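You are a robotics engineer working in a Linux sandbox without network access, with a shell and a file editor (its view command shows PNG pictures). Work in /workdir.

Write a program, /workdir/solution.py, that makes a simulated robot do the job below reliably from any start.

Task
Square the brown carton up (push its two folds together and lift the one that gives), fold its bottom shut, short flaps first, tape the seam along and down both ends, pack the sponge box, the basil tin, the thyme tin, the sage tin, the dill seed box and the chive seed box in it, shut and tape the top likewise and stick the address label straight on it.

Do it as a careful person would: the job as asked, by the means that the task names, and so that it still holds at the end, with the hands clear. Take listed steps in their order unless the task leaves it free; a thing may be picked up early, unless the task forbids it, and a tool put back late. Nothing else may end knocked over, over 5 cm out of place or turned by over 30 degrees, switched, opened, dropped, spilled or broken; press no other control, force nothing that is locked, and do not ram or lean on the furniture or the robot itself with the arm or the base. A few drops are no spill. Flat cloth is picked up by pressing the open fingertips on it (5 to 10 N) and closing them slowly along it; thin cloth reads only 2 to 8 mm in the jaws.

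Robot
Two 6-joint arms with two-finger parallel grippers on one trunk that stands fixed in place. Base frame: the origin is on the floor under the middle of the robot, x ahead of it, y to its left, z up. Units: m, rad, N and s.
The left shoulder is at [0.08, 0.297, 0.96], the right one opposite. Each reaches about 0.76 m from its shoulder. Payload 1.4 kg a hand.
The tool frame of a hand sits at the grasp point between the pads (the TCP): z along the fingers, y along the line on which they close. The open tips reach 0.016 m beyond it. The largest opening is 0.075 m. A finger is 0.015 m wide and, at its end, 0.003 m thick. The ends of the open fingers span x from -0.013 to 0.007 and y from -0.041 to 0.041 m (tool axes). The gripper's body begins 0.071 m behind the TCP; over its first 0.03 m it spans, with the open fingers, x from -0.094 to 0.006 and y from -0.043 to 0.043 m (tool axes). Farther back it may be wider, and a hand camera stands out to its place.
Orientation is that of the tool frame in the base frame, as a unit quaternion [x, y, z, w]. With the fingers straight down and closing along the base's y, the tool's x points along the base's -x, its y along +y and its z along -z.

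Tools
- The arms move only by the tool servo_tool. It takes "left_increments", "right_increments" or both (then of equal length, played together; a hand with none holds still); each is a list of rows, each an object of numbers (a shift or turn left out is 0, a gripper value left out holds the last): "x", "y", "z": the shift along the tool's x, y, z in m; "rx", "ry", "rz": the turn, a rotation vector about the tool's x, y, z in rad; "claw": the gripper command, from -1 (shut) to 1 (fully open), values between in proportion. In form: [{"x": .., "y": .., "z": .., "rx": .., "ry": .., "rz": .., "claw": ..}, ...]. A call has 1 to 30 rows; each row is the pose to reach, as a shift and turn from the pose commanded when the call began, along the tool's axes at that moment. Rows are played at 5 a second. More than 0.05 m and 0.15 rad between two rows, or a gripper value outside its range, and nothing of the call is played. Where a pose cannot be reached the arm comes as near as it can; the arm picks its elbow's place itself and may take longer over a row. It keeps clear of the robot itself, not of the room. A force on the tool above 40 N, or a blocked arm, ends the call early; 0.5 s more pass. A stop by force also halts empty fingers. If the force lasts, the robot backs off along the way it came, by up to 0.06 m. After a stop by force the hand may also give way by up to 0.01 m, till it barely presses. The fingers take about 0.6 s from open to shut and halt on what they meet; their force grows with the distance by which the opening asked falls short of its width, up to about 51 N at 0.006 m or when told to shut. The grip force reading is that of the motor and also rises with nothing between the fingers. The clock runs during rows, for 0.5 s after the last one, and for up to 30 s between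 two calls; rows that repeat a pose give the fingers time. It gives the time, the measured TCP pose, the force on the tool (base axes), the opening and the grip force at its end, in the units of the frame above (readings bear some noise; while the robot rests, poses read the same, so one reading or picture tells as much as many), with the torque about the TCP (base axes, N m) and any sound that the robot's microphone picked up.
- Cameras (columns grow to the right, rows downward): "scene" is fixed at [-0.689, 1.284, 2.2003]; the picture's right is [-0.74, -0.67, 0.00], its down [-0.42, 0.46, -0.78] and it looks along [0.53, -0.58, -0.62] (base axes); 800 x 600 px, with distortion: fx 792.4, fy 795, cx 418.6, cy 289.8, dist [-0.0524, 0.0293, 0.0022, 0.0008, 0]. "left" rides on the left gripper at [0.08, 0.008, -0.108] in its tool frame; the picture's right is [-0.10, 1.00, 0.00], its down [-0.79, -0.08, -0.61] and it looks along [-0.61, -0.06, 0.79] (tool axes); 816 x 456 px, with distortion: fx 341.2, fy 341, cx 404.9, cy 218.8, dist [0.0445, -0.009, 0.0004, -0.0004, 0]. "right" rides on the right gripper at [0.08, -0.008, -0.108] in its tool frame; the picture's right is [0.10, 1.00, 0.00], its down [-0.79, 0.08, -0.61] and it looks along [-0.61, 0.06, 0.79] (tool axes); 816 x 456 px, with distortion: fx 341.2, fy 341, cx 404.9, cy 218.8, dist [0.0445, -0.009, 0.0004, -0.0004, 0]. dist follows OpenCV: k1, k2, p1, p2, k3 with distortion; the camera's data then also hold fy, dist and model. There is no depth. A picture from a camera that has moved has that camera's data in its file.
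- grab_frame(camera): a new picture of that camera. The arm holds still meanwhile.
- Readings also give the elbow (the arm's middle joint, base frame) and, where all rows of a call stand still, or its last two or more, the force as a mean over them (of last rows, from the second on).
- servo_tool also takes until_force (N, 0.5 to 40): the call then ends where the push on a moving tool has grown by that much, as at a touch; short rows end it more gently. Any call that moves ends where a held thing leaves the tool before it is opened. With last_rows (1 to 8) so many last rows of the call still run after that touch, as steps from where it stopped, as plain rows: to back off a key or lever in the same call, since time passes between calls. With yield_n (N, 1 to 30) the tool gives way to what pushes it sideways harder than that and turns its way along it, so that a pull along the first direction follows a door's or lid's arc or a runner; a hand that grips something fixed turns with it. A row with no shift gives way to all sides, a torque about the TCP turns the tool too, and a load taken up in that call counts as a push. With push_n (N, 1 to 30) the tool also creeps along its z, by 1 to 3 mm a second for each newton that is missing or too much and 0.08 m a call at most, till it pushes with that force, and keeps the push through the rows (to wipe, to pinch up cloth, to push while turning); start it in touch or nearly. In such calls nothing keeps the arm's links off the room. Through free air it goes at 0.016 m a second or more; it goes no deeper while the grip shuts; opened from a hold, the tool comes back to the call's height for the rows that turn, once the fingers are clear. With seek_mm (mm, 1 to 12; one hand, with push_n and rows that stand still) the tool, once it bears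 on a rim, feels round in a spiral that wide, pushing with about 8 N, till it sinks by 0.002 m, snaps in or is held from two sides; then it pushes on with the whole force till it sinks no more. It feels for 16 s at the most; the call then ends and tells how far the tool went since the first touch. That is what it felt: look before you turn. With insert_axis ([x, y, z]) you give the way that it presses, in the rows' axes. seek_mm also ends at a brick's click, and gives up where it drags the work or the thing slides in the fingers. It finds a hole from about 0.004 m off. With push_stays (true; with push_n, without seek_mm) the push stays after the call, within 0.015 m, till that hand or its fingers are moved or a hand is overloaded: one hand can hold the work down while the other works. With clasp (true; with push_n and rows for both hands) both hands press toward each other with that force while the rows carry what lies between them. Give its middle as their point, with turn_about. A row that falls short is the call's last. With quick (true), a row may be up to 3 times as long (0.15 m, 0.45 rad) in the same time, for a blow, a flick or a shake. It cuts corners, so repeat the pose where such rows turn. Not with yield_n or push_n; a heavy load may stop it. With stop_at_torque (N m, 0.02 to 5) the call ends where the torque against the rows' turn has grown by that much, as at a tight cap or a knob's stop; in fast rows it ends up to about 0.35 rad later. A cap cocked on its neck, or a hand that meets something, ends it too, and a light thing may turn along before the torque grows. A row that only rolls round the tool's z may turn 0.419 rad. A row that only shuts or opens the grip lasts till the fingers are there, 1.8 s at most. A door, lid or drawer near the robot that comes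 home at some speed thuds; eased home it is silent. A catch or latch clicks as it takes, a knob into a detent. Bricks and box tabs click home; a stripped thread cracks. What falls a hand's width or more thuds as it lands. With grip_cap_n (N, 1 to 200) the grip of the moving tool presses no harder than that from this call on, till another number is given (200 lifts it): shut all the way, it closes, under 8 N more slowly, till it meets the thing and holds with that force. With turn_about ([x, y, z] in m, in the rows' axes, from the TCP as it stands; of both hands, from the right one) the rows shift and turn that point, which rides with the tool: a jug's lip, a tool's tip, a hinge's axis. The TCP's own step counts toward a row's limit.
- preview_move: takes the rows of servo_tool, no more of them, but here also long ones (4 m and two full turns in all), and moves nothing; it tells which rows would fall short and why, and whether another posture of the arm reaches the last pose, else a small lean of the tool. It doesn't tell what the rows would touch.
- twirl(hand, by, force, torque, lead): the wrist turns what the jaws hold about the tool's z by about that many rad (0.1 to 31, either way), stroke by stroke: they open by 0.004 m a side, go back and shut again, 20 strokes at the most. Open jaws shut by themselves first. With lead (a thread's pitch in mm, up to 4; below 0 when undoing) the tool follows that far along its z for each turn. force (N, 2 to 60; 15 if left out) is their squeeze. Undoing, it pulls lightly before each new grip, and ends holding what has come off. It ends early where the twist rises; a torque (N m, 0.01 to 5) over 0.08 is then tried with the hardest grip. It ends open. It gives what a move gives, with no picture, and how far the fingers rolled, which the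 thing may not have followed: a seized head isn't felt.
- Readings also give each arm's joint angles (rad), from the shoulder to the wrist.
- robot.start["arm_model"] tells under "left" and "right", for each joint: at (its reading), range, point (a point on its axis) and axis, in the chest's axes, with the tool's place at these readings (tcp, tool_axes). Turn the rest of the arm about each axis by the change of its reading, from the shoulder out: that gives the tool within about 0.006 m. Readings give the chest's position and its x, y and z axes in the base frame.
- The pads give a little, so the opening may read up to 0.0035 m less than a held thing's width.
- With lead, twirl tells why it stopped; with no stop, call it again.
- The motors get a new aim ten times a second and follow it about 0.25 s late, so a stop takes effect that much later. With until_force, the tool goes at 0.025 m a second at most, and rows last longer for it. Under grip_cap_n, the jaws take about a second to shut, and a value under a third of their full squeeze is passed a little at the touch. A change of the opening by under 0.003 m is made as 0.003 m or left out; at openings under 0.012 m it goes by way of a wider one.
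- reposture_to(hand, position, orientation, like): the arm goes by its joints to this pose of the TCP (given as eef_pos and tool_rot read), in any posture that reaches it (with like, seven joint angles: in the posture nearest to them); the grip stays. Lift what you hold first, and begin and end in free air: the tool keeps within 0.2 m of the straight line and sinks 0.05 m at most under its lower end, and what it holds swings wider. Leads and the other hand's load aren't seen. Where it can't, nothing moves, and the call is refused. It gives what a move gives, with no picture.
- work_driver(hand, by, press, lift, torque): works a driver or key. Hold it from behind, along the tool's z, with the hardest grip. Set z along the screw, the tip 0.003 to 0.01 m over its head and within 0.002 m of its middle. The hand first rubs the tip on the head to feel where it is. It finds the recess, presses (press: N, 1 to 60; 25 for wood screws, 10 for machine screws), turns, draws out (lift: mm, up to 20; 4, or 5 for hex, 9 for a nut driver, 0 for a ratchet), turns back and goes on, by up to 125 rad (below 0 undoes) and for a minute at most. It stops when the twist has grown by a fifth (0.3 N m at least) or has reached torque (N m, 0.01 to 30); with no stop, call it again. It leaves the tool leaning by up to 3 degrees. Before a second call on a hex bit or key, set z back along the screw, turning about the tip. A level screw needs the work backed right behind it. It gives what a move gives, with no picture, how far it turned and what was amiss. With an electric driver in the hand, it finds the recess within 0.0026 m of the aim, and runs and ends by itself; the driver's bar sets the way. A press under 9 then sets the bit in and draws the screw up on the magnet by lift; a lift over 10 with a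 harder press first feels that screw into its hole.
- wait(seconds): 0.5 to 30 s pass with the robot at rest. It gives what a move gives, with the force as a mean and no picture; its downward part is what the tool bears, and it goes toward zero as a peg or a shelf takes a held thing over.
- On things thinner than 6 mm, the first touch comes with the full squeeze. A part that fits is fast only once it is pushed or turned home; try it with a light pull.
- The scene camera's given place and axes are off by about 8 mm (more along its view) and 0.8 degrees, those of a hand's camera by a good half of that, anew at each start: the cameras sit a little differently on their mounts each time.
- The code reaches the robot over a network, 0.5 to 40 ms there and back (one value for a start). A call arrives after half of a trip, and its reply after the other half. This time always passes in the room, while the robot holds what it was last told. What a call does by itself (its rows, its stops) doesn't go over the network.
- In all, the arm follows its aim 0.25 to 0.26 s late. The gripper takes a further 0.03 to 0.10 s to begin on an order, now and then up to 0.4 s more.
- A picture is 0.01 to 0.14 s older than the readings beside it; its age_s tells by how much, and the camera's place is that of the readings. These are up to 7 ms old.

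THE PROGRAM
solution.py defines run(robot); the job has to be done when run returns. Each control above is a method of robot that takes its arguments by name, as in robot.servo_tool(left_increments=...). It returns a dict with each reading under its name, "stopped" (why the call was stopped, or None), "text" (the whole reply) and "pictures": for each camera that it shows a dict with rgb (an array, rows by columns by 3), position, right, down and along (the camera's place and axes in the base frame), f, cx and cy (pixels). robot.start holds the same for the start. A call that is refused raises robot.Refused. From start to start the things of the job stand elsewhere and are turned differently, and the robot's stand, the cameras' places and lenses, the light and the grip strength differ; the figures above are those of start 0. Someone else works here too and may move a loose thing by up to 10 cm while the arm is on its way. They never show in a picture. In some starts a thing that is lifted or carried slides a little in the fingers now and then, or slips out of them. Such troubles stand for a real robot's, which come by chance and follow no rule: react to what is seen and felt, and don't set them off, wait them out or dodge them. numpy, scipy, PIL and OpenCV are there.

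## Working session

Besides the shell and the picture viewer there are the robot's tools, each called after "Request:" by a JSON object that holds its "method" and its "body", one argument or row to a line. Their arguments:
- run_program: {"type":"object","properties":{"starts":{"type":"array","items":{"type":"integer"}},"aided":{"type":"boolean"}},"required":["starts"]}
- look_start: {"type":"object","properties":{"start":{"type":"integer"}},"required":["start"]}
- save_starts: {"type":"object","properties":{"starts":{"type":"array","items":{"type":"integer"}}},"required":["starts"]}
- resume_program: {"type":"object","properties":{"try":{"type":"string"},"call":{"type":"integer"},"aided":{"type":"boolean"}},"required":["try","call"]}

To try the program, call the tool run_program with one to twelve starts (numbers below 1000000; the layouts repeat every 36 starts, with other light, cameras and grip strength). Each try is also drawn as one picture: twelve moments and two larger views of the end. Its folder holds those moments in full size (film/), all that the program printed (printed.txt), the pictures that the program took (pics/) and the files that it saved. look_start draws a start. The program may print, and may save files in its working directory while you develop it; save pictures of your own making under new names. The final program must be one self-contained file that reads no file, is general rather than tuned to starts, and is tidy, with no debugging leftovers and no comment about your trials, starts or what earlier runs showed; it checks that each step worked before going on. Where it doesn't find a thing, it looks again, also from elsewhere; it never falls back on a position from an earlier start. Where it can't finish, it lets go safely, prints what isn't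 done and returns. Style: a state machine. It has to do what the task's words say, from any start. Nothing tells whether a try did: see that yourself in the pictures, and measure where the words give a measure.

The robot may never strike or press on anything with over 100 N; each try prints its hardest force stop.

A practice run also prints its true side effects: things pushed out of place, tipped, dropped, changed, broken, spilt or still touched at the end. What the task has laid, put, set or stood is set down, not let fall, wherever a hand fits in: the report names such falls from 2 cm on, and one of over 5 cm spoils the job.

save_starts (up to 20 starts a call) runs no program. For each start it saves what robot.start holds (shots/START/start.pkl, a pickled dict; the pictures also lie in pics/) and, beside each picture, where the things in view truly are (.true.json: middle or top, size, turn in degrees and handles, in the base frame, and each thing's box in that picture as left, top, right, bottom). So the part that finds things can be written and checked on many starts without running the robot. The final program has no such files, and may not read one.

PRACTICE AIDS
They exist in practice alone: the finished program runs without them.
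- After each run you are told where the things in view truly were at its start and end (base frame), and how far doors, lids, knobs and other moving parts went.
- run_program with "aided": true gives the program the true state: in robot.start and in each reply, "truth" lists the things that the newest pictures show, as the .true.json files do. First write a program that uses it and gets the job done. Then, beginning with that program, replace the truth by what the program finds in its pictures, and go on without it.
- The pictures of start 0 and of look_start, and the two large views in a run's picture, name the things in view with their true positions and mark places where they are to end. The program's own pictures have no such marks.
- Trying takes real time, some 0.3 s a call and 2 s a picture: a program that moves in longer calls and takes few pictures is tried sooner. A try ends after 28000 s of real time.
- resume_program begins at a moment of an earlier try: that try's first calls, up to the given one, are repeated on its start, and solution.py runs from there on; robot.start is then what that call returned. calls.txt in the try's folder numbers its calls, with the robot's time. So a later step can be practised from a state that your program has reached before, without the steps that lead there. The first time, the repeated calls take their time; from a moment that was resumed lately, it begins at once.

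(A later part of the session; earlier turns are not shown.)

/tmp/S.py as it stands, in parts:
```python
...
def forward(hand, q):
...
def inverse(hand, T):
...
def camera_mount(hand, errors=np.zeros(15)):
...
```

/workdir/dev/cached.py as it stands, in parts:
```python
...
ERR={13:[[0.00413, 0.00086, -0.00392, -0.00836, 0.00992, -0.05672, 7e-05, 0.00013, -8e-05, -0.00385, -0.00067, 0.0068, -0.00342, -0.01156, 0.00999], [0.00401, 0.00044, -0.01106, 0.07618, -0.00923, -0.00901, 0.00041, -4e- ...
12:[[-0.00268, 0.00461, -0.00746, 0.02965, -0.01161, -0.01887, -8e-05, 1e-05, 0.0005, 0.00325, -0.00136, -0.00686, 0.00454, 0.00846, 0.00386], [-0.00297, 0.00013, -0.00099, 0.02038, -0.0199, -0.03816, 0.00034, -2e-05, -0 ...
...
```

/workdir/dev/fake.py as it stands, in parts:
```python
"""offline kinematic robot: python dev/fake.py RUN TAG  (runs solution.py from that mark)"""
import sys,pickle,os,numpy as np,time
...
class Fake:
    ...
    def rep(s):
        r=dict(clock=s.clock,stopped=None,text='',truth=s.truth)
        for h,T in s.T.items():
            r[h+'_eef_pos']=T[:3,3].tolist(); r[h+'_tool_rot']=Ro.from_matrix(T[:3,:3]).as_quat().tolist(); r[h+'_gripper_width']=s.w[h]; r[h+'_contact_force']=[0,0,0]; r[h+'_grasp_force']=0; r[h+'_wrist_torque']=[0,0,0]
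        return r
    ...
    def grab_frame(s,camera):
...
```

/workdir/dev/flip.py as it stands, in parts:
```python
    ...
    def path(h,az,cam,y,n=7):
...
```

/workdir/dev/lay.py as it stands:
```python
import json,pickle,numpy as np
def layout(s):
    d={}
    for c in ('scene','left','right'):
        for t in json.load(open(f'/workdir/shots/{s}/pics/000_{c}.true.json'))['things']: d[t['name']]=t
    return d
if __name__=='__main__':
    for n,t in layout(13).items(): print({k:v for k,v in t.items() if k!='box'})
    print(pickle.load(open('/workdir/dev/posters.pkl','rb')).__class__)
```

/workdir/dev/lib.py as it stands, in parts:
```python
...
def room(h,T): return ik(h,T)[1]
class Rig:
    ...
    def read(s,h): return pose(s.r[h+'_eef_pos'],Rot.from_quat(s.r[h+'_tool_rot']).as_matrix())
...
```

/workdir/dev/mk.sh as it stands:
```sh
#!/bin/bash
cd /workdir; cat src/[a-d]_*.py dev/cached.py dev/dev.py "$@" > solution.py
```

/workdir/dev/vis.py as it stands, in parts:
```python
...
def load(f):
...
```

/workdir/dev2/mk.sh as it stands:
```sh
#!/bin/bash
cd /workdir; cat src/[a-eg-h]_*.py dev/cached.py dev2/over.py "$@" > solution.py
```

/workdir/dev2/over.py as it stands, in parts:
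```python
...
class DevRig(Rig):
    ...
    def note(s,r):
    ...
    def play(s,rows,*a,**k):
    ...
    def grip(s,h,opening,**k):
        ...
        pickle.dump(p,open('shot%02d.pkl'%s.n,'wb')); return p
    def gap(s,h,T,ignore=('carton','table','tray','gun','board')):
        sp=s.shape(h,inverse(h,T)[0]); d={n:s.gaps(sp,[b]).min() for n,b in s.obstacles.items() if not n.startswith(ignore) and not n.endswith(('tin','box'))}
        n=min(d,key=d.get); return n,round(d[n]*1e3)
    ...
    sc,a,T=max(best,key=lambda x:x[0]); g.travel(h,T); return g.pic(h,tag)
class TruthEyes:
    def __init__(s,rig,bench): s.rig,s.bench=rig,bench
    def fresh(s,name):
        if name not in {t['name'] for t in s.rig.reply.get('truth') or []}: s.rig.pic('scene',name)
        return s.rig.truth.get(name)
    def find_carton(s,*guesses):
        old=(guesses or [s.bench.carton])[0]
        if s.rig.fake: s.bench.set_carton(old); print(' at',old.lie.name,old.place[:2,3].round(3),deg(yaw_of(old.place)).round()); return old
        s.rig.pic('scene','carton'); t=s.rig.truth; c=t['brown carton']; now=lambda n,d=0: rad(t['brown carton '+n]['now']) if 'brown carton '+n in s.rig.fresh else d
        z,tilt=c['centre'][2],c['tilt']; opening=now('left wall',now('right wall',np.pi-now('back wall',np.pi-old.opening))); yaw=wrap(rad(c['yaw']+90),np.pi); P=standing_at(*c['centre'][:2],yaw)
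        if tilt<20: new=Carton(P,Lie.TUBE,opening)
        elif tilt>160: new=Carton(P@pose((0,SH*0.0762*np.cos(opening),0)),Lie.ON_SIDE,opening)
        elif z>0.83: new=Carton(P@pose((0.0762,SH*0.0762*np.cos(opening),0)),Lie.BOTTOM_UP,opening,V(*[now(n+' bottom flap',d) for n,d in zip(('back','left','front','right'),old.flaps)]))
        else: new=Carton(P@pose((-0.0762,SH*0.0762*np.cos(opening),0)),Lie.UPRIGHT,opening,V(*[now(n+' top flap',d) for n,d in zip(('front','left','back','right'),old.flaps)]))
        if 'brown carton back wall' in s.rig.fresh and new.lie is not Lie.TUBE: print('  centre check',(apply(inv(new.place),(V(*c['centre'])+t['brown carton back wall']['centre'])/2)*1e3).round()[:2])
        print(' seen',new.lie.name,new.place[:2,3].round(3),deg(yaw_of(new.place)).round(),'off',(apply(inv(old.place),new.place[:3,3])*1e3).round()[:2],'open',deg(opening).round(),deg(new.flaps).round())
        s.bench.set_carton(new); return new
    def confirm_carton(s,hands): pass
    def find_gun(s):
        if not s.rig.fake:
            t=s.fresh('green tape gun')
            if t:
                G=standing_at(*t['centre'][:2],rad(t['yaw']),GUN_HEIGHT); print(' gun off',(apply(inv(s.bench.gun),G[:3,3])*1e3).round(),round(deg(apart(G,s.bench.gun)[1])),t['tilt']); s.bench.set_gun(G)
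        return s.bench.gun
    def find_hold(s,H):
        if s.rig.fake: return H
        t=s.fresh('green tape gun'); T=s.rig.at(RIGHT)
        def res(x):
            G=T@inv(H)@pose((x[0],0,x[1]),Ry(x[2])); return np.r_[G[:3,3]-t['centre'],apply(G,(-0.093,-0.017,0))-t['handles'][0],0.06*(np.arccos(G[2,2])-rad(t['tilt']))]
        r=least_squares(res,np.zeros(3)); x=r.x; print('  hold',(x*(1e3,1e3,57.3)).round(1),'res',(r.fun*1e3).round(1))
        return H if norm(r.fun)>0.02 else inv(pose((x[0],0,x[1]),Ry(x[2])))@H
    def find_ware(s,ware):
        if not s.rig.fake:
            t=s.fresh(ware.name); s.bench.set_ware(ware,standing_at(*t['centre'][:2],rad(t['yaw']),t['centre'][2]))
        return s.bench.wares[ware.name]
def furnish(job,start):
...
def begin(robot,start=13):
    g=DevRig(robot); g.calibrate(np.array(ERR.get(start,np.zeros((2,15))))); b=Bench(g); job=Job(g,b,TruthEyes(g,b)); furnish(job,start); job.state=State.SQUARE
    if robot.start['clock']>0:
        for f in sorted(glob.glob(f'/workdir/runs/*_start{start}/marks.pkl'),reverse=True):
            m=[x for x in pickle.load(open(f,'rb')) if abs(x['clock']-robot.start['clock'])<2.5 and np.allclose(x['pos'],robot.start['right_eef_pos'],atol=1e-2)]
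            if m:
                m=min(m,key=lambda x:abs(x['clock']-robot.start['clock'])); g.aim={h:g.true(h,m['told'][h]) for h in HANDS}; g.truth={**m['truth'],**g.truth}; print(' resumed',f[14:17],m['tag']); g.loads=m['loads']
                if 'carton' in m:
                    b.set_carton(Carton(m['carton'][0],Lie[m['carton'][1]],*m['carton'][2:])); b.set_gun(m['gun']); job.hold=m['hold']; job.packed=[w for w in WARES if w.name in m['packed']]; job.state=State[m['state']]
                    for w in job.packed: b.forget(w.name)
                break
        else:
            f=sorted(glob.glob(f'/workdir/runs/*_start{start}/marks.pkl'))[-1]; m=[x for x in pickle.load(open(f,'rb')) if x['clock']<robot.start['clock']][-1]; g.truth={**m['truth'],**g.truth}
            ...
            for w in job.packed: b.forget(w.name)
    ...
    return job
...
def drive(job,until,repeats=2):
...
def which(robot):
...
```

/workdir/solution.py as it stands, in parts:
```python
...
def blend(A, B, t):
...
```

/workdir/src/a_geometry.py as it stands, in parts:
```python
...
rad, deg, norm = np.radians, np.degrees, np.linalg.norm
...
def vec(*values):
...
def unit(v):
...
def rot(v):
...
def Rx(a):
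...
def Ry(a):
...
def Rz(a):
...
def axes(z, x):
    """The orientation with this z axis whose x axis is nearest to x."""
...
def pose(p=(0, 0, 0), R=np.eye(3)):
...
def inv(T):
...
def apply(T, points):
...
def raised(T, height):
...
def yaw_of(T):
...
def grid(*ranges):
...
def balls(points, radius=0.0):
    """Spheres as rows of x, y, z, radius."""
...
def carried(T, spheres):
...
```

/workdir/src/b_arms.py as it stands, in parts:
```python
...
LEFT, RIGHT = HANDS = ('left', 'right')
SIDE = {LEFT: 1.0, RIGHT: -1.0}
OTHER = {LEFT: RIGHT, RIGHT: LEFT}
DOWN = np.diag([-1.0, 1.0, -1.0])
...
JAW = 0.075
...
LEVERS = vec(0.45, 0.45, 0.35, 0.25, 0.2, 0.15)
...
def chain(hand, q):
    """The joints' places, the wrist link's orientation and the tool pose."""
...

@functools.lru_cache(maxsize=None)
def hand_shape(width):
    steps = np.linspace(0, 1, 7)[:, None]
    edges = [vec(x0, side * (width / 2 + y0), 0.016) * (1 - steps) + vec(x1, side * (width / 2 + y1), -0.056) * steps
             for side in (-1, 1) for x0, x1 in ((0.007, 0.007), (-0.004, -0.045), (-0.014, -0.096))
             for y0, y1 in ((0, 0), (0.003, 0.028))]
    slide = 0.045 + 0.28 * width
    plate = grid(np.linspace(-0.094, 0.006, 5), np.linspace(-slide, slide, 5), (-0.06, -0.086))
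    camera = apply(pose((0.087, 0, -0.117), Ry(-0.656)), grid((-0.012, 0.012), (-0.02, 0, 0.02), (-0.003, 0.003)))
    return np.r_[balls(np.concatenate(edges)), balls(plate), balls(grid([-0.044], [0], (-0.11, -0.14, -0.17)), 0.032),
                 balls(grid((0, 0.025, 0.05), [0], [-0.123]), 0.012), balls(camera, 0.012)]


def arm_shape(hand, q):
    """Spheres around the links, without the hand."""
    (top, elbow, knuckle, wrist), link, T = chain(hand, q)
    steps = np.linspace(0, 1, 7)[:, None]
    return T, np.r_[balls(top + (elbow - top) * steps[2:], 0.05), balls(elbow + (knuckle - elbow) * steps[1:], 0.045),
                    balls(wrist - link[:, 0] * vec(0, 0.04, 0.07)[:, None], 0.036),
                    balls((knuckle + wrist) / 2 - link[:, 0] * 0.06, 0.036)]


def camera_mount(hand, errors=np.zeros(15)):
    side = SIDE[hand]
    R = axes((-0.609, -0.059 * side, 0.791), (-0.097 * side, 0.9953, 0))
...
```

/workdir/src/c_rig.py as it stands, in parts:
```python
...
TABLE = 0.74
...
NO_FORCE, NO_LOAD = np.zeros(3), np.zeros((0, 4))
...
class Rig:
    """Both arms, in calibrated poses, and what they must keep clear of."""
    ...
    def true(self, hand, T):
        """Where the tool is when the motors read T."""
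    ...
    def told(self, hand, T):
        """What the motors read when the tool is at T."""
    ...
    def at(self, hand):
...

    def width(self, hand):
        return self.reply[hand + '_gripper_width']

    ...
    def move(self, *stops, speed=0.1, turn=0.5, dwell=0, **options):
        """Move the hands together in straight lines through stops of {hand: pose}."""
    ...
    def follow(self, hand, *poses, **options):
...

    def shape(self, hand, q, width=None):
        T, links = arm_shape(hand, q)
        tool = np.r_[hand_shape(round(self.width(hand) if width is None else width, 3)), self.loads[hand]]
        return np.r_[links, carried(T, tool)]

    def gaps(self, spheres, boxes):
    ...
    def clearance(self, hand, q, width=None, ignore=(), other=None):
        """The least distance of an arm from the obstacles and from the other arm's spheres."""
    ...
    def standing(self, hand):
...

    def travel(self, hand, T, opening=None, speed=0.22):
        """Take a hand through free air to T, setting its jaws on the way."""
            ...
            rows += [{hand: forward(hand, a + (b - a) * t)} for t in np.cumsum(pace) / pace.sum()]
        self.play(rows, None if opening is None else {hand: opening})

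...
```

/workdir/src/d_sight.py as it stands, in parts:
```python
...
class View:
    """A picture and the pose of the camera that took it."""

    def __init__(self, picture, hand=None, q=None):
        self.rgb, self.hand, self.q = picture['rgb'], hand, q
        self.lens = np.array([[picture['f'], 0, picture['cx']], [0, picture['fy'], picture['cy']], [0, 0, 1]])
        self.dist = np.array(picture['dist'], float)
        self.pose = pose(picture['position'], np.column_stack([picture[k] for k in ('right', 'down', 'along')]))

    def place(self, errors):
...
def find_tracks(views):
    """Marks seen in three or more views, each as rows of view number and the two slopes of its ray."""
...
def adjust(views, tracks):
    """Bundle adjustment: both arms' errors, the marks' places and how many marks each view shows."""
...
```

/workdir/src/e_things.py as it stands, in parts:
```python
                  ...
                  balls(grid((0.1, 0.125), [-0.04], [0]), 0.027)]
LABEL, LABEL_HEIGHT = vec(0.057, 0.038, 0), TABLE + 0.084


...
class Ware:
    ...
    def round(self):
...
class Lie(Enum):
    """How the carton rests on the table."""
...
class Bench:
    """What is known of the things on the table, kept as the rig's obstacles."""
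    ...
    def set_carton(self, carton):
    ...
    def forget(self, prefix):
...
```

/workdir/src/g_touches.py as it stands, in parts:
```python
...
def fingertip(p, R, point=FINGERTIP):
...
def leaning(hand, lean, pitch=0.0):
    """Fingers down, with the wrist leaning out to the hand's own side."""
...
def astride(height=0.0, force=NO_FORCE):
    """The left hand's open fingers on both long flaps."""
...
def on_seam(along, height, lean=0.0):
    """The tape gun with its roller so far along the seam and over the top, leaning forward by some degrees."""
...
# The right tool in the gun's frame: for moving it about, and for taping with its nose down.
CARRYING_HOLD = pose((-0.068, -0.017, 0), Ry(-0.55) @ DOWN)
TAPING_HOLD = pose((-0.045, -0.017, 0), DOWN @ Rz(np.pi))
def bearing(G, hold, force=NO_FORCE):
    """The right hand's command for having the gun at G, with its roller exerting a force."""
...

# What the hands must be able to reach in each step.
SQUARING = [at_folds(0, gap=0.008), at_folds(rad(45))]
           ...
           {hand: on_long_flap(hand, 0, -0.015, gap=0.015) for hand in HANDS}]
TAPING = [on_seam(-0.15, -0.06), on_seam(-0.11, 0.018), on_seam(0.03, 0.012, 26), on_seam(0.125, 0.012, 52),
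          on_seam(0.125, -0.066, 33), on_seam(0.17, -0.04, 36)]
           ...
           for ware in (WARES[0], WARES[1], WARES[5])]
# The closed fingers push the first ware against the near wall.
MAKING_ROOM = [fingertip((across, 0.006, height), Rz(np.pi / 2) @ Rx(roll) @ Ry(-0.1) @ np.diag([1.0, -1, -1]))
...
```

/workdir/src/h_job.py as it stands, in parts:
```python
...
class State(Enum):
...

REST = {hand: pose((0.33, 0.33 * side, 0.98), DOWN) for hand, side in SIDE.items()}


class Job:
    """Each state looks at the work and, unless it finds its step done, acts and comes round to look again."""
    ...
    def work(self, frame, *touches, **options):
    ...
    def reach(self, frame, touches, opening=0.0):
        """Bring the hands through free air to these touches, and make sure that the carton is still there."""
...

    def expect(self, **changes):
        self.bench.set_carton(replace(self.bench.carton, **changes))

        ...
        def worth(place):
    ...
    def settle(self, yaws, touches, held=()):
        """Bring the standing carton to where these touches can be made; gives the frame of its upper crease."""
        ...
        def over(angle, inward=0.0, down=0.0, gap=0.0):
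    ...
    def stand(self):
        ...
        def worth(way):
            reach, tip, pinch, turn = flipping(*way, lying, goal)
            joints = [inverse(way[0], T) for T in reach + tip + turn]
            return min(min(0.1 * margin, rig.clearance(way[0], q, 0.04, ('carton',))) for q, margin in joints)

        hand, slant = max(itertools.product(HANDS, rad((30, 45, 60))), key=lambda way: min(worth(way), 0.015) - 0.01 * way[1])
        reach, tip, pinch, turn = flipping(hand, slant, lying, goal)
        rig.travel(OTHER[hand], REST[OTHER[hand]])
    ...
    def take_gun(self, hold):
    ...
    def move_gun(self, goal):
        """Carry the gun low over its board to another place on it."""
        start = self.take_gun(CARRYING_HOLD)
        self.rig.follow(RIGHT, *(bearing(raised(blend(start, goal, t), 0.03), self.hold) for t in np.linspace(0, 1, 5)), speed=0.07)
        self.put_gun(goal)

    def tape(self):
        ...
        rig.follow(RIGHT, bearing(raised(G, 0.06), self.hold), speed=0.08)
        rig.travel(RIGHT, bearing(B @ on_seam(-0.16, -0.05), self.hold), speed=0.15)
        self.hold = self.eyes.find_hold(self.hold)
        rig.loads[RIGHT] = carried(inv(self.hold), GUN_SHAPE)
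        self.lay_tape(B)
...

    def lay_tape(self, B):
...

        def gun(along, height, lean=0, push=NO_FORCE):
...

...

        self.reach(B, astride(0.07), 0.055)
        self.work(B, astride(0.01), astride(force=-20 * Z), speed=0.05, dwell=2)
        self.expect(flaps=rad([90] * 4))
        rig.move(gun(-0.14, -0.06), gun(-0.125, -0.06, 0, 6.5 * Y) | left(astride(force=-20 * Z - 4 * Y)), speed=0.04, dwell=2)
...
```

```bash
cd /workdir && df -h . | tail -1 && du -sh runs && python - <<'EOF'
import re
def sub(f,a,b,n=1):
    s=open(f).read(); assert s.count(a)>=1,(f,a); open(f,'w').write(s.replace(a,b) if n==0 else s.replace(a,b,n))
s=open('src/b_arms.py').read()
i=s.index('@functools.lru_cache(maxsize=None)\ndef hand_shape'); j=s.index('def camera_mount')
s=s[:i]+'''@functools.lru_cache(maxsize=None)
def hand_parts(width):
    """Spheres round each finger, the plate behind them, the motor and the camera, in the tool's frame."""
    steps = np.linspace(0, 1, 7)[:, None]
    fingers = [np.concatenate([vec(x0, side * (width / 2 + y0), 0.016) * (1 - steps) + vec(x1, side * (width / 2 + y1), -0.056) * steps
                               for x0, x1 in ((0.007, 0.007), (-0.004, -0.045), (-0.014, -0.096))
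                               for y0, y1 in ((0, 0), (0.003, 0.028))]) for side in (-1, 1)]
    slide = 0.045 + 0.28 * width
    plate = grid(np.linspace(-0.094, 0.006, 5), np.linspace(-slide, slide, 5), (-0.06, -0.086))
    camera = apply(pose((0.087, 0, -0.117), Ry(-0.656)), grid((-0.012, 0.012), (-0.02, 0, 0.02), (-0.003, 0.003)))
    return [*map(balls, fingers), balls(plate), balls(grid([-0.044], [0], (-0.11, -0.14, -0.17)), 0.032),
            balls(np.r_[grid((0, 0.025, 0.05), [0], [-0.123]), camera], 0.012)]


def arm_parts(hand, q):
    """The tool's pose, and spheres round the upper arm, the forearm and the wrist."""
    (top, elbow, knuckle, wrist), link, T = chain(hand, q)
    steps, back = np.linspace(0, 1, 7)[:, None], link[:, 0]
    return T, [balls(top + (elbow - top) * steps[2:], 0.05), balls(elbow + (knuckle - elbow) * steps[1:], 0.045),
               balls([wrist, wrist - 0.04 * back, wrist - 0.07 * back, (knuckle + wrist) / 2 - 0.06 * back], 0.036)]


'''+s[j:]
open('src/b_arms.py','w').write(s)
sub('src/c_rig.py','''        T, links = arm_shape(hand, q)
        tool = np.r_[hand_shape(round(self.width(hand) if width is None else width, 3)), self.loads[hand]]
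        return np.r_[links, carried(T, tool)]
''','''        T, links = arm_parts(hand, q)
        tool = np.concatenate([*hand_parts(round(self.width(hand) if width is None else width, 3)), self.loads[hand]])
        return np.concatenate([*links, carried(T, tool)])
''')
sub('src/c_rig.py','''    def width(self, hand):''','''    def joints(self, hand):
        return np.delete(self.reply[hand + '_joint angles'], 2)

    def width(self, hand):''')
sub('src/c_rig.py','def travel(self, hand, T, opening=None, speed=0.22):','def travel(self, hand, T, opening=None, speed=0.22, dwell=0):')
sub('src/c_rig.py','self.play(rows, None if opening is None else {hand: opening})','self.play(rows + rows[-1:] * dwell, None if opening is None else {hand: opening})')
# label touches
sub('src/g_touches.py','''# What the hands must be able to reach in each step.''','''def on_label(along=0.0, height=0.0):
    """The right jaws round the label's free end, pointing down along it, in the label's frame."""
    R = Ry(rad(40)) @ Rz(rad(-18)) @ np.column_stack([Y, Z, X])
    return fingertip((along - 0.045, 0, height), R, (-0.003, 0, 0.016))


def unrolling(slope, height=0.0):
    """The right hand holding the label taut at a slope in degrees, with its other end stuck where it belongs."""
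    return raised(LABEL_PLACE, height) @ on_label(0.0897 - 0.087 * np.cos(rad(slope)), 0.0103 + 0.087 * np.sin(rad(slope)))


def smoothing(along, height=0.0, force=0.0):
    return {LEFT: (fingertip(apply(LABEL_PLACE, (along, 0, height)), leaning(LEFT, rad(30))), -Z * force)}


# What the hands must be able to reach in each step.''')
sub('src/g_touches.py','''# The closed fingers push the first ware''','''LABELLING = [{RIGHT: (unrolling(slope, height), NO_FORCE)} for slope, height in ((52, 0.05), (2, 0))] + [smoothing(-0.05)]
# The closed fingers push the first ware''')
sub('src/e_things.py','''LABEL, LABEL_HEIGHT = vec(0.057, 0.038, 0), TABLE + 0.084
''','''LABEL = vec(0.057, 0.038, 0)
LABEL_ON_FEEDER = pose((-0.005, -0.137, 0.046))  # from the tape gun's place
LABEL_PLACE = pose((-0.036, 0, 0.003), Rz(np.pi / 2))  # from the middle of the carton's top
''')
EOF
grep -n "arm_shape\|hand_shape\|LABEL_HEIGHT" src/*.py dev2/over.py; cat dev/cached.py | cut -c1-200 | head; python - <<'EOF'
import json,glob
seen={}
for f in glob.glob('/workdir/shots/*/pics/*.true.json'):
    for t in json.load(open(f))['things']: seen.setdefault(t['name'],t)
import pickle
for f in glob.glob('/workdir/runs/07*/marks.pkl'):
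    for m in pickle.load(open(f,'rb')):
        for n,t in m['truth'].items(): seen.setdefault(n,t)
for n,t in sorted(seen.items()): print(n,t.get('size'),end='; ')
EOF
```

```text
/dev/vda        252G  2.9G   79G   4% /
1.3G	runs
CAL={
13:([[0.03358, -0.00099, -0.00651, -0.00427, 0.00973, -0.05676, -0.0037, -0.00029, 0.00636, -0.00335, -0.0116, 0.0096], [-0.02505, 0.00456, -0.00723, 0.06889, -0.00892, -0.00881, 0.0029, 0.00342, 0.00
12:([[-0.00391, 0.00301, -0.00547, 0.02929, -0.0117, -0.0195, 0.00347, -0.00114, -0.00691, 0.00464, 0.00848, 0.00356], [-0.00255, -0.00042, 0.00076, 0.01929, -0.01985, -0.03841, 0.00081, -0.00161, -0.
}
ERR={13:[[0.00413, 0.00086, -0.00392, -0.00836, 0.00992, -0.05672, 7e-05, 0.00013, -8e-05, -0.00385, -0.00067, 0.0068, -0.00342, -0.01156, 0.00999], [0.00401, 0.00044, -0.01106, 0.07618, -0.00923, -0.
12:[[-0.00268, 0.00461, -0.00746, 0.02965, -0.01161, -0.01887, -8e-05, 1e-05, 0.0005, 0.00325, -0.00136, -0.00686, 0.00454, 0.00846, 0.00386], [-0.00297, 0.00013, -0.00099, 0.02038, -0.0199, -0.03816,
def old_told(start,h,T):
    def true(T):
        q=inverse(h,T)[0]; return shifted(forward(h,q+np.array(CAL[start][0][HANDS.index(h)][:6])+droop(h,q))@inv(forward(h,q))@T,CAL[start][1])
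    G=T
address label [0.076, 0.114, 0.0]; basil tin [0.05, 0.05, 0.032]; brown carton [0.22, 0.101, 0.004]; brown carton back bottom flap None; brown carton back top flap None; brown carton back wall None; brown carton front bottom flap None; brown carton front top flap None; brown carton inside [0.208, 0.138]; brown carton left bottom flap None; brown carton left top flap None; brown carton left wall None; brown carton right bottom flap None; brown carton right top flap None; brown carton right wall None; carton leaflet [0.42, 0.193, 0.265]; chive seed box [0.06, 0.042, 0.024]; dill seed box [0.06, 0.042, 0.024]; goods board [0.19, 0.27, 0.009]; green tape gun [0.307, 0.125, 0.058]; label feeder [0.12, 0.118, 0.075]; sage tin [0.05, 0.05, 0.032]; sponge box [0.08, 0.052, 0.042]; tape board [0.27, 0.33, 0.009]; thyme tin [0.05, 0.05, 0.032]; 
```

```bash
cd /workdir && cat > src/f_eyes.py <<'EOF'
# ------------------------------------------------------------------ looking

# Where anything may be until the table has been seen.
UNSEEN = {'unseen things': (pose((0.65, 0, TABLE)), vec(0.42, 0.8, 0.1)),
          'unseen poster': (pose((0.8, 0.05, TABLE), Ry(rad(30))), vec(0.2, 0.42, 0.5)),
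          'unseen wall': (pose((0.5, -0.68, 1.2)), vec(1, 0.2, 1))}
REST = {hand: pose((0.33, 0.33 * side, 0.98), DOWN) for hand, side in SIDE.items()}


class Eyes:
    """Takes the hands' cameras to where they can see a thing, and tells the bench where it is."""

    def __init__(self, rig, bench):
        self.rig, self.bench = rig, bench

    def snap(self, hand):
        rig = self.rig
        picture = rig.picture(hand)
        return View(picture, hand, rig.joints(hand), rig.errors[hand], rig.width(hand), rig.parts(OTHER[hand]))

    def vantage(self, hand, centre, distance, azimuth, elevation):
        """A free pose in which the hand's camera sees a point from about this far, this side and this high."""
        rig, back = self.rig, inv(camera_mount(hand))
        other, now = rig.standing(OTHER[hand]), inverse(hand, rig.aim[hand])[0]
        changes = grid(rad(range(-75, 76, 15)), rad(range(-24, 25, 12)), (-0.15, 0, 0.15), rad(range(-75, 76, 25)))
        found = []
        for cost, (turn, rise, far, roll) in sorted(zip(norm(changes * (1, 1.3, 2, 0.4), axis=1), changes.tolist())):
            if found and cost > min(found)[0]:
                break
            R = Rz(azimuth + turn) @ Ry(-elevation - rise)
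            T = pose(centre + R[:, 0] * distance * (1 + far), axes(-R[:, 0], R[:, 1]) @ Rz(roll) @ Rx(-0.15)) @ back
            q, margin = inverse(hand, rig.told(hand, T)) if inverse(hand, T)[1] > 0 else (None, 0)
            if margin > 0.06 and rig.clearance(hand, q, JAW, other=other) > 0.035:
                found.append((cost + 0.5 * norm((q - now) * LEVERS), len(found), T))
        return min(found)[2] if found else None

    def look(self, centre, distance, ways):
        """Pictures of a point by {hand: (azimuth, elevation)}, with the azimuth counted toward the hand's side."""
        for hand, (azimuth, elevation) in ways.items():
            T = self.vantage(hand, centre, distance, SIDE[hand] * rad(azimuth), rad(elevation))
            if T is not None:
                self.rig.travel(hand, T, JAW, dwell=2)
        return [self.snap(hand) for hand in ways]

    def tour(self, hand, count):
        """Pictures of the leaflet behind the work, from postures as different as there is room for."""
        rig, postures, views = self.rig, [], []
        other, mount = rig.standing(OTHER[hand]), camera_mount(hand)
        while len(postures) < count:
            place = rig.random.uniform((0.3, -0.12, 0.88), (0.55, 0.4, 1.1)) * (1, SIDE[hand], 1)
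            T = pose(place, rot(rig.random.normal(0, 0.5, 3)) @ Ry(-0.45) @ DOWN)
            (q, margin), C = inverse(hand, T), T @ mount
            if margin > 0.15 and unit((0.66, 0.05, 0.8) - C[:3, 3]) @ C[:3, 2] > 0.88 and rig.clearance(hand, q, other=other) > 0.05:
                postures.append(q)
        while postures:
            q = postures.pop(int(norm(postures - rig.joints(hand), axis=1).argmin()))
            with contextlib.suppress(Trouble):
                rig.travel(hand, forward(hand, q), speed=0.28, dwell=2)
                views.append(self.snap(hand))
        return views

    def calibrate(self):
        """Look the table over with both hands and learn the arms' errors; gives the views of the table and the marks seen."""
        rig, table, views = self.rig, [], []
        rig.obstacles.update(UNSEEN)
        rig.travel(RIGHT, REST[RIGHT])
        for hand, side in SIDE.items():
            for across, azimuth, elevation in ((0.37, 180, 65), (0.37, 235, 50), (0.2, 180, 55), (0.02, 180, 62), (0.02, 125, 55)):
                table += self.look(vec(0.47, across * side, TABLE), 0.4, {hand: (azimuth, elevation)})
            views += self.tour(hand, 18)
            rig.travel(hand, REST[hand])
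        errors, marks, _ = adjust(table + views, find_tracks(table + views))
        rig.calibrate(errors)
        return table, views, marks
EOF
python - <<'EOF'
def sub(f,a,b):
    s=open(f).read(); assert s.count(a)==1,(f,a,s.count(a)); open(f,'w').write(s.replace(a,b))
sub('src/d_sight.py','''    def __init__(self, picture, hand=None, q=None):
        self.rgb, self.hand, self.q = picture['rgb'], hand, q
''','''    def __init__(self, picture, hand, q, errors, opening, other_arm):
        self.rgb, self.hand, self.q, self.opening, self.other_arm = picture['rgb'], hand, q, opening, other_arm
''')
sub('src/d_sight.py','''        self.pose = pose(picture['position'], np.column_stack([picture[k] for k in ('right', 'down', 'along')]))
''','''        self.place(errors)
''')
sub('src/d_sight.py','''"""A picture and the pose of the camera that took it."""''','''"""A hand camera's picture and the pose that it was taken from."""''')
sub('src/c_rig.py','''    def shape(self, hand, q, width=None):
        T, links = arm_parts(hand, q)
''','''    def picture(self, hand):
        self.reply = self.robot.grab_frame(camera=hand)
        return self.reply['pictures'][hand]

    def parts(self, hand):
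        T, links = arm_parts(hand, inverse(hand, self.at(hand))[0])
        return links + [carried(T, part) for part in hand_parts(round(self.width(hand), 3))]

    def shape(self, hand, q, width=None):
        T, links = arm_parts(hand, q)
''')
sub('src/h_job.py','''REST = {hand: pose((0.33, 0.33 * side, 0.98), DOWN) for hand, side in SIDE.items()}


''','''''')
s=open('src/h_job.py').read()
s+='''
    # ---- labelling

    def label(self):
        rig = self.rig
        B = self.settle((-10, 0, 10), LABELLING)
        L = self.eyes.find_label()
        if L is None:
            return State.DONE
        rig.travel(RIGHT, L @ on_label(-0.035, 0.004), 0.024)
        rig.follow(RIGHT, L @ on_label(), speed=0.04, dwell=1)
        rig.follow(RIGHT, L @ on_label(0.003, 0.009), speed=0.02, dwell=2, opening={RIGHT: 0.01})
        rig.follow(RIGHT, L @ on_label(0.005, 0.012), speed=0.02, dwell=1)
        rig.grip(RIGHT, 0, force=20)
        rig.follow(RIGHT, L @ on_label(0.008, 0.035), L @ on_label(0.02, 0.07), L @ on_label(0.02, 0.15), speed=0.04)
        self.lay_label(B)
        return State.LABEL

    def lay_label(self, B):
        """Set the hanging end down, lay the rest after it, and hold it down while the jaws let go."""
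        rig = self.rig
        self.reach(B, smoothing(0.13, 0.06))
        rig.follow(RIGHT, B @ unrolling(52, 0.065), speed=0.1)
        rig.follow(RIGHT, B @ unrolling(52, 0.035), speed=0.06, dwell=3)
        B = B @ self.eyes.find_hanging_label(B)
        rig.follow(RIGHT, B @ unrolling(52, 0.02), *(B @ unrolling(slope) for slope in (52, 42, 30, 20, 10, 2)), speed=0.035, dwell=1)
        self.work(B, smoothing(0.047, 0.02), smoothing(0.047, force=4), speed=0.06, dwell=1)
        self.work(B, smoothing(-0.005, force=4), speed=0.04, dwell=1)
        rig.follow(RIGHT, B @ unrolling(2, 0.004), opening={RIGHT: 0.01}, dwell=3)
        rig.follow(RIGHT, B @ pose(-0.04 * Y) @ unrolling(2, 0.004), speed=0.03)
        rig.follow(RIGHT, B @ pose(-0.1 * Y) @ unrolling(2, 0.04))
        self.work(B, smoothing(-0.048, force=4), speed=0.04, dwell=2)
        self.work(B, smoothing(-0.048, 0.05), speed=0.06)
'''
open('src/h_job.py','w').write(s)

# dev overlay: real picture taking, truth for the fits, everything recorded
s=open('dev2/over.py').read()
s=s.replace('''    def gap(s,h,T,ignore''','''    def picture(s,h):
        if s.fake: return dict(rgb=np.zeros((4,4,3),np.uint8),f=341,fy=341,cx=400,cy=220,dist=[0]*5)
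        p=Rig.picture(s,h); s.note(s.reply); s.fresh={t['name']:t for t in s.reply.get('truth') or []}; return p
    def gap(s,h,T,ignore''')
i=s.index('class TruthEyes'); j=s.index('    def fresh(s,name)')
s=s[:i]+'''def frozen(v): return dict(png=cv2.imencode('.png',v.rgb)[1],hand=v.hand,q=v.q,opening=v.opening,other_arm=v.other_arm,lens=v.lens,dist=v.dist,pose=v.pose)
def plain(c): return c and (c.place,c.lie.name,c.opening,c.flaps)
def record(eyes,kind,views,**k):
    g=eyes.rig
    if g.fake: return
    eyes.count=getattr(eyes,'count',0)+1; b=eyes.bench
    pickle.dump(dict(kind=kind,clock=g.reply['clock'],views=[frozen(v) for v in views],truth=g.truth,fresh=list(getattr(g,'fresh',{})),carton=plain(b.carton),gun=b.gun,station=b.station,at={h:g.at(h) for h in HANDS},errors=g.errors,**k),open('look%03d_%s.pkl'%(eyes.count,kind),'wb'))
class TruthEyes(Eyes):
    def round_carton(s,c):
        lo,hi=c.bounds; return s.look(apply(c.place,(lo+hi)/2),0.36,{h:(135+SIDE[h]*0.5*deg(yaw_of(c.place)),45) for h in HANDS})
    def find_label(s):
        L=s.bench.station@LABEL_ON_FEEDER
        if getattr(s,'stuck',0): return s.find_carton() and None
        v=s.look(L[:3,3],0.22,{RIGHT:(190,60)}); record(s,'label',v); s.stuck=1; return L
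    def find_hanging_label(s,B):
        v=[s.snap(h) for h in HANDS]; record(s,'hanging',v,B=B); return pose()
'''+s[j:]
s=s.replace('''        if s.rig.fake: s.bench.set_carton(old);''','''        s.bench.set_carton(old); views=s.round_carton(old)
        if s.rig.fake: s.bench.set_carton(old);''')
s=s.replace('''        s.bench.set_carton(new); return new
    def confirm_carton(s,hands): pass''','''        s.bench.set_carton(new); record(s,'carton',views,guesses=[plain(c) for c in guesses or [old]]); return new
    def confirm_carton(s,hands): record(s,'confirm',[s.snap(h) for h in hands])''')
s=s.replace('''        if not s.rig.fake:
            t=s.fresh('green tape gun')
''','''        if not s.rig.fake:
            v=[s.snap(RIGHT)]; t=s.fresh('green tape gun'); record(s,'gun',v)
''')
s=s.replace('''        t=s.fresh('green tape gun'); T=s.rig.at(RIGHT)''','''        v=[s.snap(h) for h in HANDS]; t=s.fresh('green tape gun'); T=s.rig.at(RIGHT); record(s,'hold',v,hold=H)''')
s=s.replace('''            t=s.fresh(ware.name); s.bench''','''            v=[s.snap(LEFT)]; t=s.fresh(ware.name); record(s,'ware',v,ware=ware.name,guess=s.bench.wares[ware.name]); s.bench''')
s=s.replace("print(' seen',new.lie.name","g=s.rig; g.verbose and print(' seen',new.lie.name").replace("if 'brown carton back wall' in s.rig.fresh and new.lie is not Lie.TUBE: print","if 0: print")
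s=s.replace('''g.calibrate(np.array(ERR.get(start,np.zeros((2,15))))); b=Bench(g); job=Job(g,b,TruthEyes(g,b)); furnish(job,start); job.state=State.SQUARE
''','''b=Bench(g); job=Job(g,b,TruthEyes(g,b)); job.state=State.SQUARE
    if robot.start['clock']==0:
        t0=time.process_time()
        if g.fake: globals().update(find_tracks=lambda v:0,adjust=lambda v,t:(np.zeros((2,15)),0,0))
        table,views,marks=job.eyes.calibrate(); record(job.eyes,'survey',table+views,marks=marks); b.forget('unseen'); print('calibrated',round(g.reply['clock']),'cpu',round(time.process_time()-t0),'marks',np.shape(marks))
        if not g.fake: pickle.dump(g.errors,open(f'/workdir/dev2/err{start}.pkl','wb'))
    elif os.path.exists(f'/workdir/dev2/err{start}.pkl'): e=pickle.load(open(f'/workdir/dev2/err{start}.pkl','rb')); g.calibrate([e[h] for h in HANDS])
    else: g.calibrate(np.array(ERR[start]))
    furnish(job,start)
''')
open('dev2/over.py','w').write(s)
sub('dev/fake.py',"r[h+'_gripper_width']=s.w[h];","r[h+'_gripper_width']=s.w[h]; r[h+'_joint angles']=np.insert(S.inverse(h,T)[0],2,0);")
sub('src/h_job.py','''        rig.travel(RIGHT, bearing(B @ on_seam(-0.16, -0.05), self.hold), speed=0.15)
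        self.hold = self.eyes.find_hold(self.hold)
''','''        rig.travel(RIGHT, bearing(B @ on_seam(-0.16, 0.03), self.hold), speed=0.15)
        self.reach(B, astride(0.09), 0.055)
        self.hold = self.eyes.find_hold(self.hold)
''')
sub('src/h_job.py','''        self.reach(B, astride(0.07), 0.055)
        self.work(B, astride(0.01), astride(force=-20 * Z), speed=0.05, dwell=2)
''','''        rig.move(gun(-0.16, -0.05), speed=0.08)
        self.work(B, astride(0.06), astride(0.01), astride(force=-20 * Z), speed=0.05, dwell=2)
''')
sub('src/g_touches.py','TAPING = [on_seam(-0.15, -0.06),','TAPING = [on_seam(-0.15, -0.06), on_seam(-0.16, 0.03),')
EOF
sed -i 's/\[a-eg-h\]/[a-z]/' dev2/mk.sh; cat dev2/x2.py; cat > dev2/x2.py <<'EOF'
def run(robot):
    job=begin(robot,which(robot)); drive(job,[State.DONE],repeats=3)
    for h in HANDS: job.rig.travel(h,REST[h])
EOF
dev2/mk.sh dev2/x2.py; python dev/fake.py 12 0 2>&1 | tail -70 | cut -c1-150
```

```text
def run(robot):
    drive(begin(robot,which(robot)),[State.LABEL],1)
  FAKE: row too long left 0.037 0.15
  FAKE: row too long left 0.053 0.154
  FAKE: row too long right 0.02 0.165
  FAKE: row too long right 0.02 0.164
  FAKE: row too long right 0.02 0.163
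  FAKE: row too long right 0.02 0.162
  FAKE: row too long right 0.02 0.16
  FAKE: row too long right 0.02 0.158
  FAKE: row too long right 0.02 0.156
  FAKE: row too long right 0.021 0.154
  FAKE: row too long right 0.021 0.151
  FAKE: row too long right 0.033 0.159
  FAKE: row too long right 0.035 0.158
  FAKE: row too long right 0.029 0.154
  FAKE: row too long right 0.044 0.159
  FAKE: row too long right 0.006 0.151
  FAKE: row too long right 0.052 0.127
  FAKE: row too long right 0.027 0.158
  FAKE: row too long right 0.029 0.156
  FAKE: row too long right 0.031 0.155
  FAKE: row too long right 0.033 0.154
  FAKE: row too long right 0.035 0.154
  FAKE: row too long right 0.036 0.154
  FAKE: row too long right 0.038 0.154
  FAKE: row too long right 0.036 0.151
calibrated 141 cpu 3 marks ()
MARK SQUARE0 140.6
 at TUBE [0.445 0.09 ] 20.0
 at TUBE [0.41  0.072] -10.0
 at TUBE [ 0.389 -0.046] -10.0
MARK STAND2 222.2
 at BOTTOM_UP [ 0.35  -0.048] 0.0
MARK FOLD_SHORT4 262.9
 at BOTTOM_UP [ 0.35  -0.048] 0.0
MARK FOLD_LONG6 295.4
 at BOTTOM_UP [ 0.35  -0.048] 0.0
MARK TAPE8 339.7
 at BOTTOM_UP [ 0.398 -0.048] 48.0
 at BOTTOM_UP [ 0.398 -0.048] 48.0
MARK TURN10 500.2
 at BOTTOM_UP [ 0.41 -0.03] 0.0
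 at ON_SIDE [ 0.423 -0.03 ] 0.0
 at UPRIGHT [ 0.388 -0.03 ] 0.0
MARK PACK13 593.5
 at UPRIGHT [0.35 0.  ] -5.0
  limit left -0.2 pick 1420
  limit left -0.27 pick 1426
 at UPRIGHT [0.35 0.  ] -5.0
 at UPRIGHT [0.35 0.  ] -5.0
 at UPRIGHT [0.35 0.  ] -5.0
 at UPRIGHT [0.35 0.  ] -5.0
 at UPRIGHT [0.35 0.  ] -5.0
 at UPRIGHT [0.35 0.  ] -5.0
MARK FOLD_SHORT20 859.1
 at UPRIGHT [0.35 0.  ] -5.0
MARK FOLD_LONG22 884.1
 at UPRIGHT [0.35 0.  ] -5.0
MARK TAPE24 927.4
 at UPRIGHT [0.428 0.   ] 48.0
 at UPRIGHT [0.428 0.   ] 48.0
MARK RETURN_GUN26 1073.0
MARK LABEL28 1091.8
 at UPRIGHT [0.428 0.   ] 10.0
  gap right ('feeder', -12) label 1471
  gap right ('feeder', -11) label 1472
  gap right ('feeder', 1) label 1473
  gap right ('feeder', 1) label 1474
 at UPRIGHT [0.428 0.   ] 10.0
MARK DONE30 1185.6
clock 1193.7999999999995 cpu 37.22670865058899
```

```bash
cd /workdir && sed -i 's/forward(hand, q), speed=0.28, dwell=2/forward(hand, q), dwell=2/' src/f_eyes.py && dev2/mk.sh dev2/x2.py && export OMP_NUM_THREADS=1 OPENBLAS_NUM_THREADS=1 && mkdir -p /tmp/fk && seq 0 19 | xargs -P2 -I{} sh -c 'python dev/fake.py {} 0 > /tmp/fk/{}.txt 2>&1'; for k in $(seq 0 19); do echo "== $k $(tail -1 /tmp/fk/$k.txt | cut -c1-60) $(grep MARK /tmp/fk/$k.txt | tail -1)"; grep -v "^ at\|MARK\|^clock\|^calib\|'feeder'.*label" /tmp/fk/$k.txt | awk '{c[$0]++; if(c[$0]==1) print}' | head -8 | tr '\n' ';' | cut -c1-420; echo; done
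```

```text
== 0 clock 1193.1999999999991 cpu 31.924716234207153 MARK DONE30 1185.0

== 1 clock 1174.9999999999993 cpu 34.94934844970703 MARK DONE30 1166.8

== 2 clock 1173.9999999999995 cpu 34.90996074676514 MARK DONE30 1164.4
  gap right ('stand', -15) move_gun 1305;

== 3 clock 1174.9999999999993 cpu 31.27806067466736 MARK DONE30 1166.8

== 4 clock 1179.5000000000002 cpu 36.35645031929016 MARK DONE30 1169.9
TROUBLE 460 no free way for the left hand [('tape', 1323)];  limit left -0.07 pick 1426;  limit left -0.21 pick 1420;  limit left -0.27 pick 1426;

== 5 clock 1197.699999999999 cpu 27.09668207168579 MARK DONE30 1189.7
  limit left -0.12 pick 1420;  limit left -0.12 pick 1426;

== 6 clock 1190.9999999999998 cpu 28.275230169296265 MARK DONE30 1182.8

== 7 clock 1181.8999999999996 cpu 27.83580732345581 MARK DONE30 1173.7

== 8 clock 1194.1999999999994 cpu 29.790449619293213 MARK DONE30 1186.0

== 9 clock 1208.7999999999993 cpu 26.29015278816223 MARK DONE30 1200.6

== 10 clock 1198.1999999999994 cpu 27.47324538230896 MARK DONE30 1190.0
  gap left ('stand', -4) stand 1206;

== 11 clock 1207.7999999999993 cpu 27.927066564559937 MARK DONE30 1199.6

== 12 clock 1202.3999999999996 cpu 30.754916191101074 MARK DONE30 1194.2
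  limit left -0.2 pick 1420;  limit left -0.27 pick 1426;

== 13 clock 1202.8999999999996 cpu 31.055635452270508 MARK DONE30 1194.7

== 14 clock 1199.1999999999998 cpu 36.794472217559814 MARK DONE30 1189.6
TROUBLE 1036 no free way for the left hand [('tape', 1323)];

== 15 clock 1232.6999999999998 cpu 29.367486476898193 MARK DONE30 1224.5

== 16 clock 1175.4999999999998 cpu 27.665277242660522 MARK DONE30 1167.3

== 17 clock 1183.6000000000006 cpu 28.36366105079651 MARK DONE30 1175.4

== 18 clock 1184.1999999999996 cpu 27.361814498901367 MARK DONE30 1176.0
  limit right -0.08 move_gun 1305;  limit right -0.08 put_gun 1285;  limit right -0.09 put_gun 1286;  limit right -0.09 take_gun 1274;

== 19 clock 1183.8999999999992 cpu 26.937063217163086 MARK DONE30 1175.7
```

```bash
cd /workdir && cat > dev2/t1.py <<'EOF'
_plan=Rig.plan
def plan(s,hand,a,b,w):
    r=_plan(s,hand,a,b,w)
    if r is None:
        o=s.standing(OTHER[hand])
        for q in (a,b):
            sp=s.shape(hand,q,w); d={n:round(s.gaps(sp,[x]).min(),3) for n,x in s.obstacles.items()}
            print('  NOWAY',q,sorted(d.items(),key=lambda x:x[1])[:2],'other',round((cdist(sp[:,:3],o[:,:3])-sp[:,3:]-o[:,3]).min(),3))
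    return r
Rig.plan=plan
EOF
dev2/mk.sh dev2/t1.py dev2/x2.py; export OMP_NUM_THREADS=1 OPENBLAS_NUM_THREADS=1; (python dev/fake.py 4 0 | grep -B3 -A3 NOWAY) & (python dev/fake.py 14 0 | grep -B3 -A3 NOWAY); wait; python - <<'EOF'
import sys; sys.path.insert(0,'/workdir/dev')
from lay import layout
for s in (2,10,18): d=layout(s); print(s,{k:(d[k]['centre'],d[k]['yaw']) for k in ('address label','brown carton','green tape gun') if k in d})
EOF
```

```text
 at UPRIGHT [0.38 0.03] -5.0
MARK TAPE24 924.5
 at UPRIGHT [0.428 0.03 ] 48.0
  NOWAY [ 0.1419  0.3151  2.0605  0.2482  0.5288 -0.9527] [('carton', np.float64(0.039)), ('stand', np.float64(0.098))] other 0.028
  NOWAY [-0.0953  0.1643  1.6472  1.3301  1.5708 -0.0953] [('stand', np.float64(0.101)), ('carton', np.float64(0.207))] other 0.042
TROUBLE 1036 no free way for the left hand [('tape', 1323)]
 at UPRIGHT [0.428 0.03 ] 48.0
MARK RETURN_GUN26 1071.4
 at BOTTOM_UP [0.41  0.048] 10.0
MARK TAPE8 342.0
 at BOTTOM_UP [0.41  0.048] 48.0
  NOWAY [ 0.0958  0.1415  1.9502  0.6038  0.5074 -1.0352] [('carton', np.float64(0.039)), ('stand', np.float64(0.101))] other 0.011
  NOWAY [-0.0953  0.1643  1.6472  1.3301  1.5708 -0.0953] [('stand', np.float64(0.101)), ('carton', np.float64(0.153))] other 0.02
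TROUBLE 460 no free way for the left hand [('tape', 1323)]
 at BOTTOM_UP [0.41  0.048] 48.0
MARK TURN10 500.7
2 {'address label': ([0.376, -0.447, 0.824], -91.0), 'brown carton': ([0.407, 0.046, 0.742], -95.0)}
10 {'address label': ([0.512, -0.472, 0.824], -89.0), 'brown carton': ([0.453, 0.047, 0.742], -114.0)}
18 {'address label': ([0.407, -0.489, 0.824], -81.0), 'brown carton': ([0.374, -0.009, 0.742], -89.0)}
```

```bash
cd /workdir && python - <<'EOF'
def sub(f,a,b):
    s=open(f).read(); assert s.count(a)==1,(f,a,s.count(a)); open(f,'w').write(s.replace(a,b))
sub('src/f_eyes.py',"REST = {hand: pose((0.33, 0.33 * side, 0.98), DOWN) for hand, side in SIDE.items()}","REST = {LEFT: pose((0.29, 0.46, 0.99), Rz(0.4) @ DOWN), RIGHT: pose((0.33, -0.33, 0.98), DOWN)}")
sub('src/g_touches.py',"CARRYING_HOLD = pose((-0.068, -0.017, 0), Ry(-0.55) @ DOWN)","CARRYING_HOLDS = [pose((-0.068, -0.017, 0), Ry(-lean) @ DOWN) for lean in (0.55, 0.4, 0.25, 0.1)]")
sub('src/h_job.py','''        start = self.take_gun(CARRYING_HOLD)
''','''        way = [raised(blend(self.bench.gun, goal, t), height) for t in (0, 0.5, 1) for height in (0, 0.04)]
        start = self.take_gun(max(CARRYING_HOLDS, key=lambda hold: self.room(RIGHT, [G @ hold for G in way], ('gun', 'board'))))
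''')
sub('src/h_job.py','''    def expect(self, **changes):''','''    def room(self, hand, poses, ignore):
        """How freely a hand can take these poses, up to what is enough."""
        joints = [inverse(hand, T) for T in poses]
        return min(min(0.015, 0.1 * margin, self.rig.clearance(hand, q, 0.04, ignore)) for q, margin in joints)

    def expect(self, **changes):''')
sub('src/h_job.py','''            joints = [inverse(way[0], T) for T in reach + tip + turn]
            return min(min(0.1 * margin, rig.clearance(way[0], q, 0.04, ('carton',))) for q, margin in joints)

        hand, slant = max(itertools.product(HANDS, rad((30, 45, 60))), key=lambda way: min(worth(way), 0.015) - 0.01 * way[1])
''','''            return self.room(way[0], reach + tip + turn, ('carton',)) - 0.01 * way[1]

        hand, slant = max(itertools.product(HANDS, rad((30, 45, 60))), key=worth)
''')
EOF
dev2/mk.sh dev2/t1.py dev2/x2.py; cat > dev2/fk.sh <<'EOF'
#!/bin/bash
cd /workdir; export OMP_NUM_THREADS=1 OPENBLAS_NUM_THREADS=1; mkdir -p /tmp/fk
echo "$@" | tr ' ' '\n' | xargs -P2 -I{} sh -c 'python dev/fake.py {} 0 > /tmp/fk/{}.txt 2>&1'
for k in "$@"; do echo -n "== $k $(grep MARK /tmp/fk/$k.txt | tail -1) "; grep -v "^ at\|MARK\|^clock\|^calib\|'feeder'.*label" /tmp/fk/$k.txt | awk '{c[$0]++; if(c[$0]==1) print}' | head -8 | tr '\n' ';' | cut -c1-420; echo; done | grep -v '^$'
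EOF
chmod +x dev2/fk.sh; dev2/fk.sh 2 4 10 14 18 3; head -8 /tmp/fk/10.txt; sed -n '1205,1212p' solution.py
```

```text
== 2 MARK DONE30 1167.7 
== 4 MARK DONE30 1164.7   NOWAY [ 0.0958  0.1415  1.9502  0.6038  0.5074 -1.0352] [('carton', np.float64(0.039)), ('stand', np.float64(0.101))] other 0.011;  NOWAY [-0.5797  0.1959  1.5701  1.3756  1.5708 -0.1797] [('stand', np.float64(0.1)), ('sponge box', np.float64(0.228))] other 0.041;TROUBLE 460 no free way for the left hand [('tape', 1328)];  limit left -0.07 pick 1431;  limit left -0.21 pick 1425;  limit left -0.27 pick 1431;
== 10 MARK DONE30 1197.5   gap left ('stand', -4) stand 1210;
== 14 MARK DONE30 1185.6   NOWAY [ 0.0222  0.2308  1.8286  0.7632  0.4799 -1.1794] [('carton', np.float64(0.039)), ('stand', np.float64(0.1))] other -0.004;  NOWAY [-0.5797  0.1959  1.5701  1.3756  1.5708 -0.1797] [('stand', np.float64(0.1)), ('dill seed box', np.float64(0.205))] other 0.023;TROUBLE 467 no free way for the left hand [('tape', 1328)];
== 18 MARK DONE30 1182.9 
== 3 MARK DONE30 1175.4 
calibrated 149 cpu 2 marks ()
MARK SQUARE0 149.2
 at TUBE [0.453 0.047] -24.0
 at TUBE [0.398 0.042] -10.0
 at TUBE [ 0.377 -0.076] -10.0
MARK STAND2 230.6
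  gap left ('stand', -4) stand 1210
 at BOTTOM_UP [ 0.35 -0.06] 0.0
            return self.room(way[0], reach + tip + turn, ('carton',)) - 0.01 * way[1]

        hand, slant = max(itertools.product(HANDS, rad((30, 45, 60))), key=worth)
        reach, tip, pinch, turn = flipping(hand, slant, lying, goal)
        rig.travel(OTHER[hand], REST[OTHER[hand]])
        rig.travel(hand, reach[0], 0.04)
        self.eyes.confirm_carton([hand])
        try:
```

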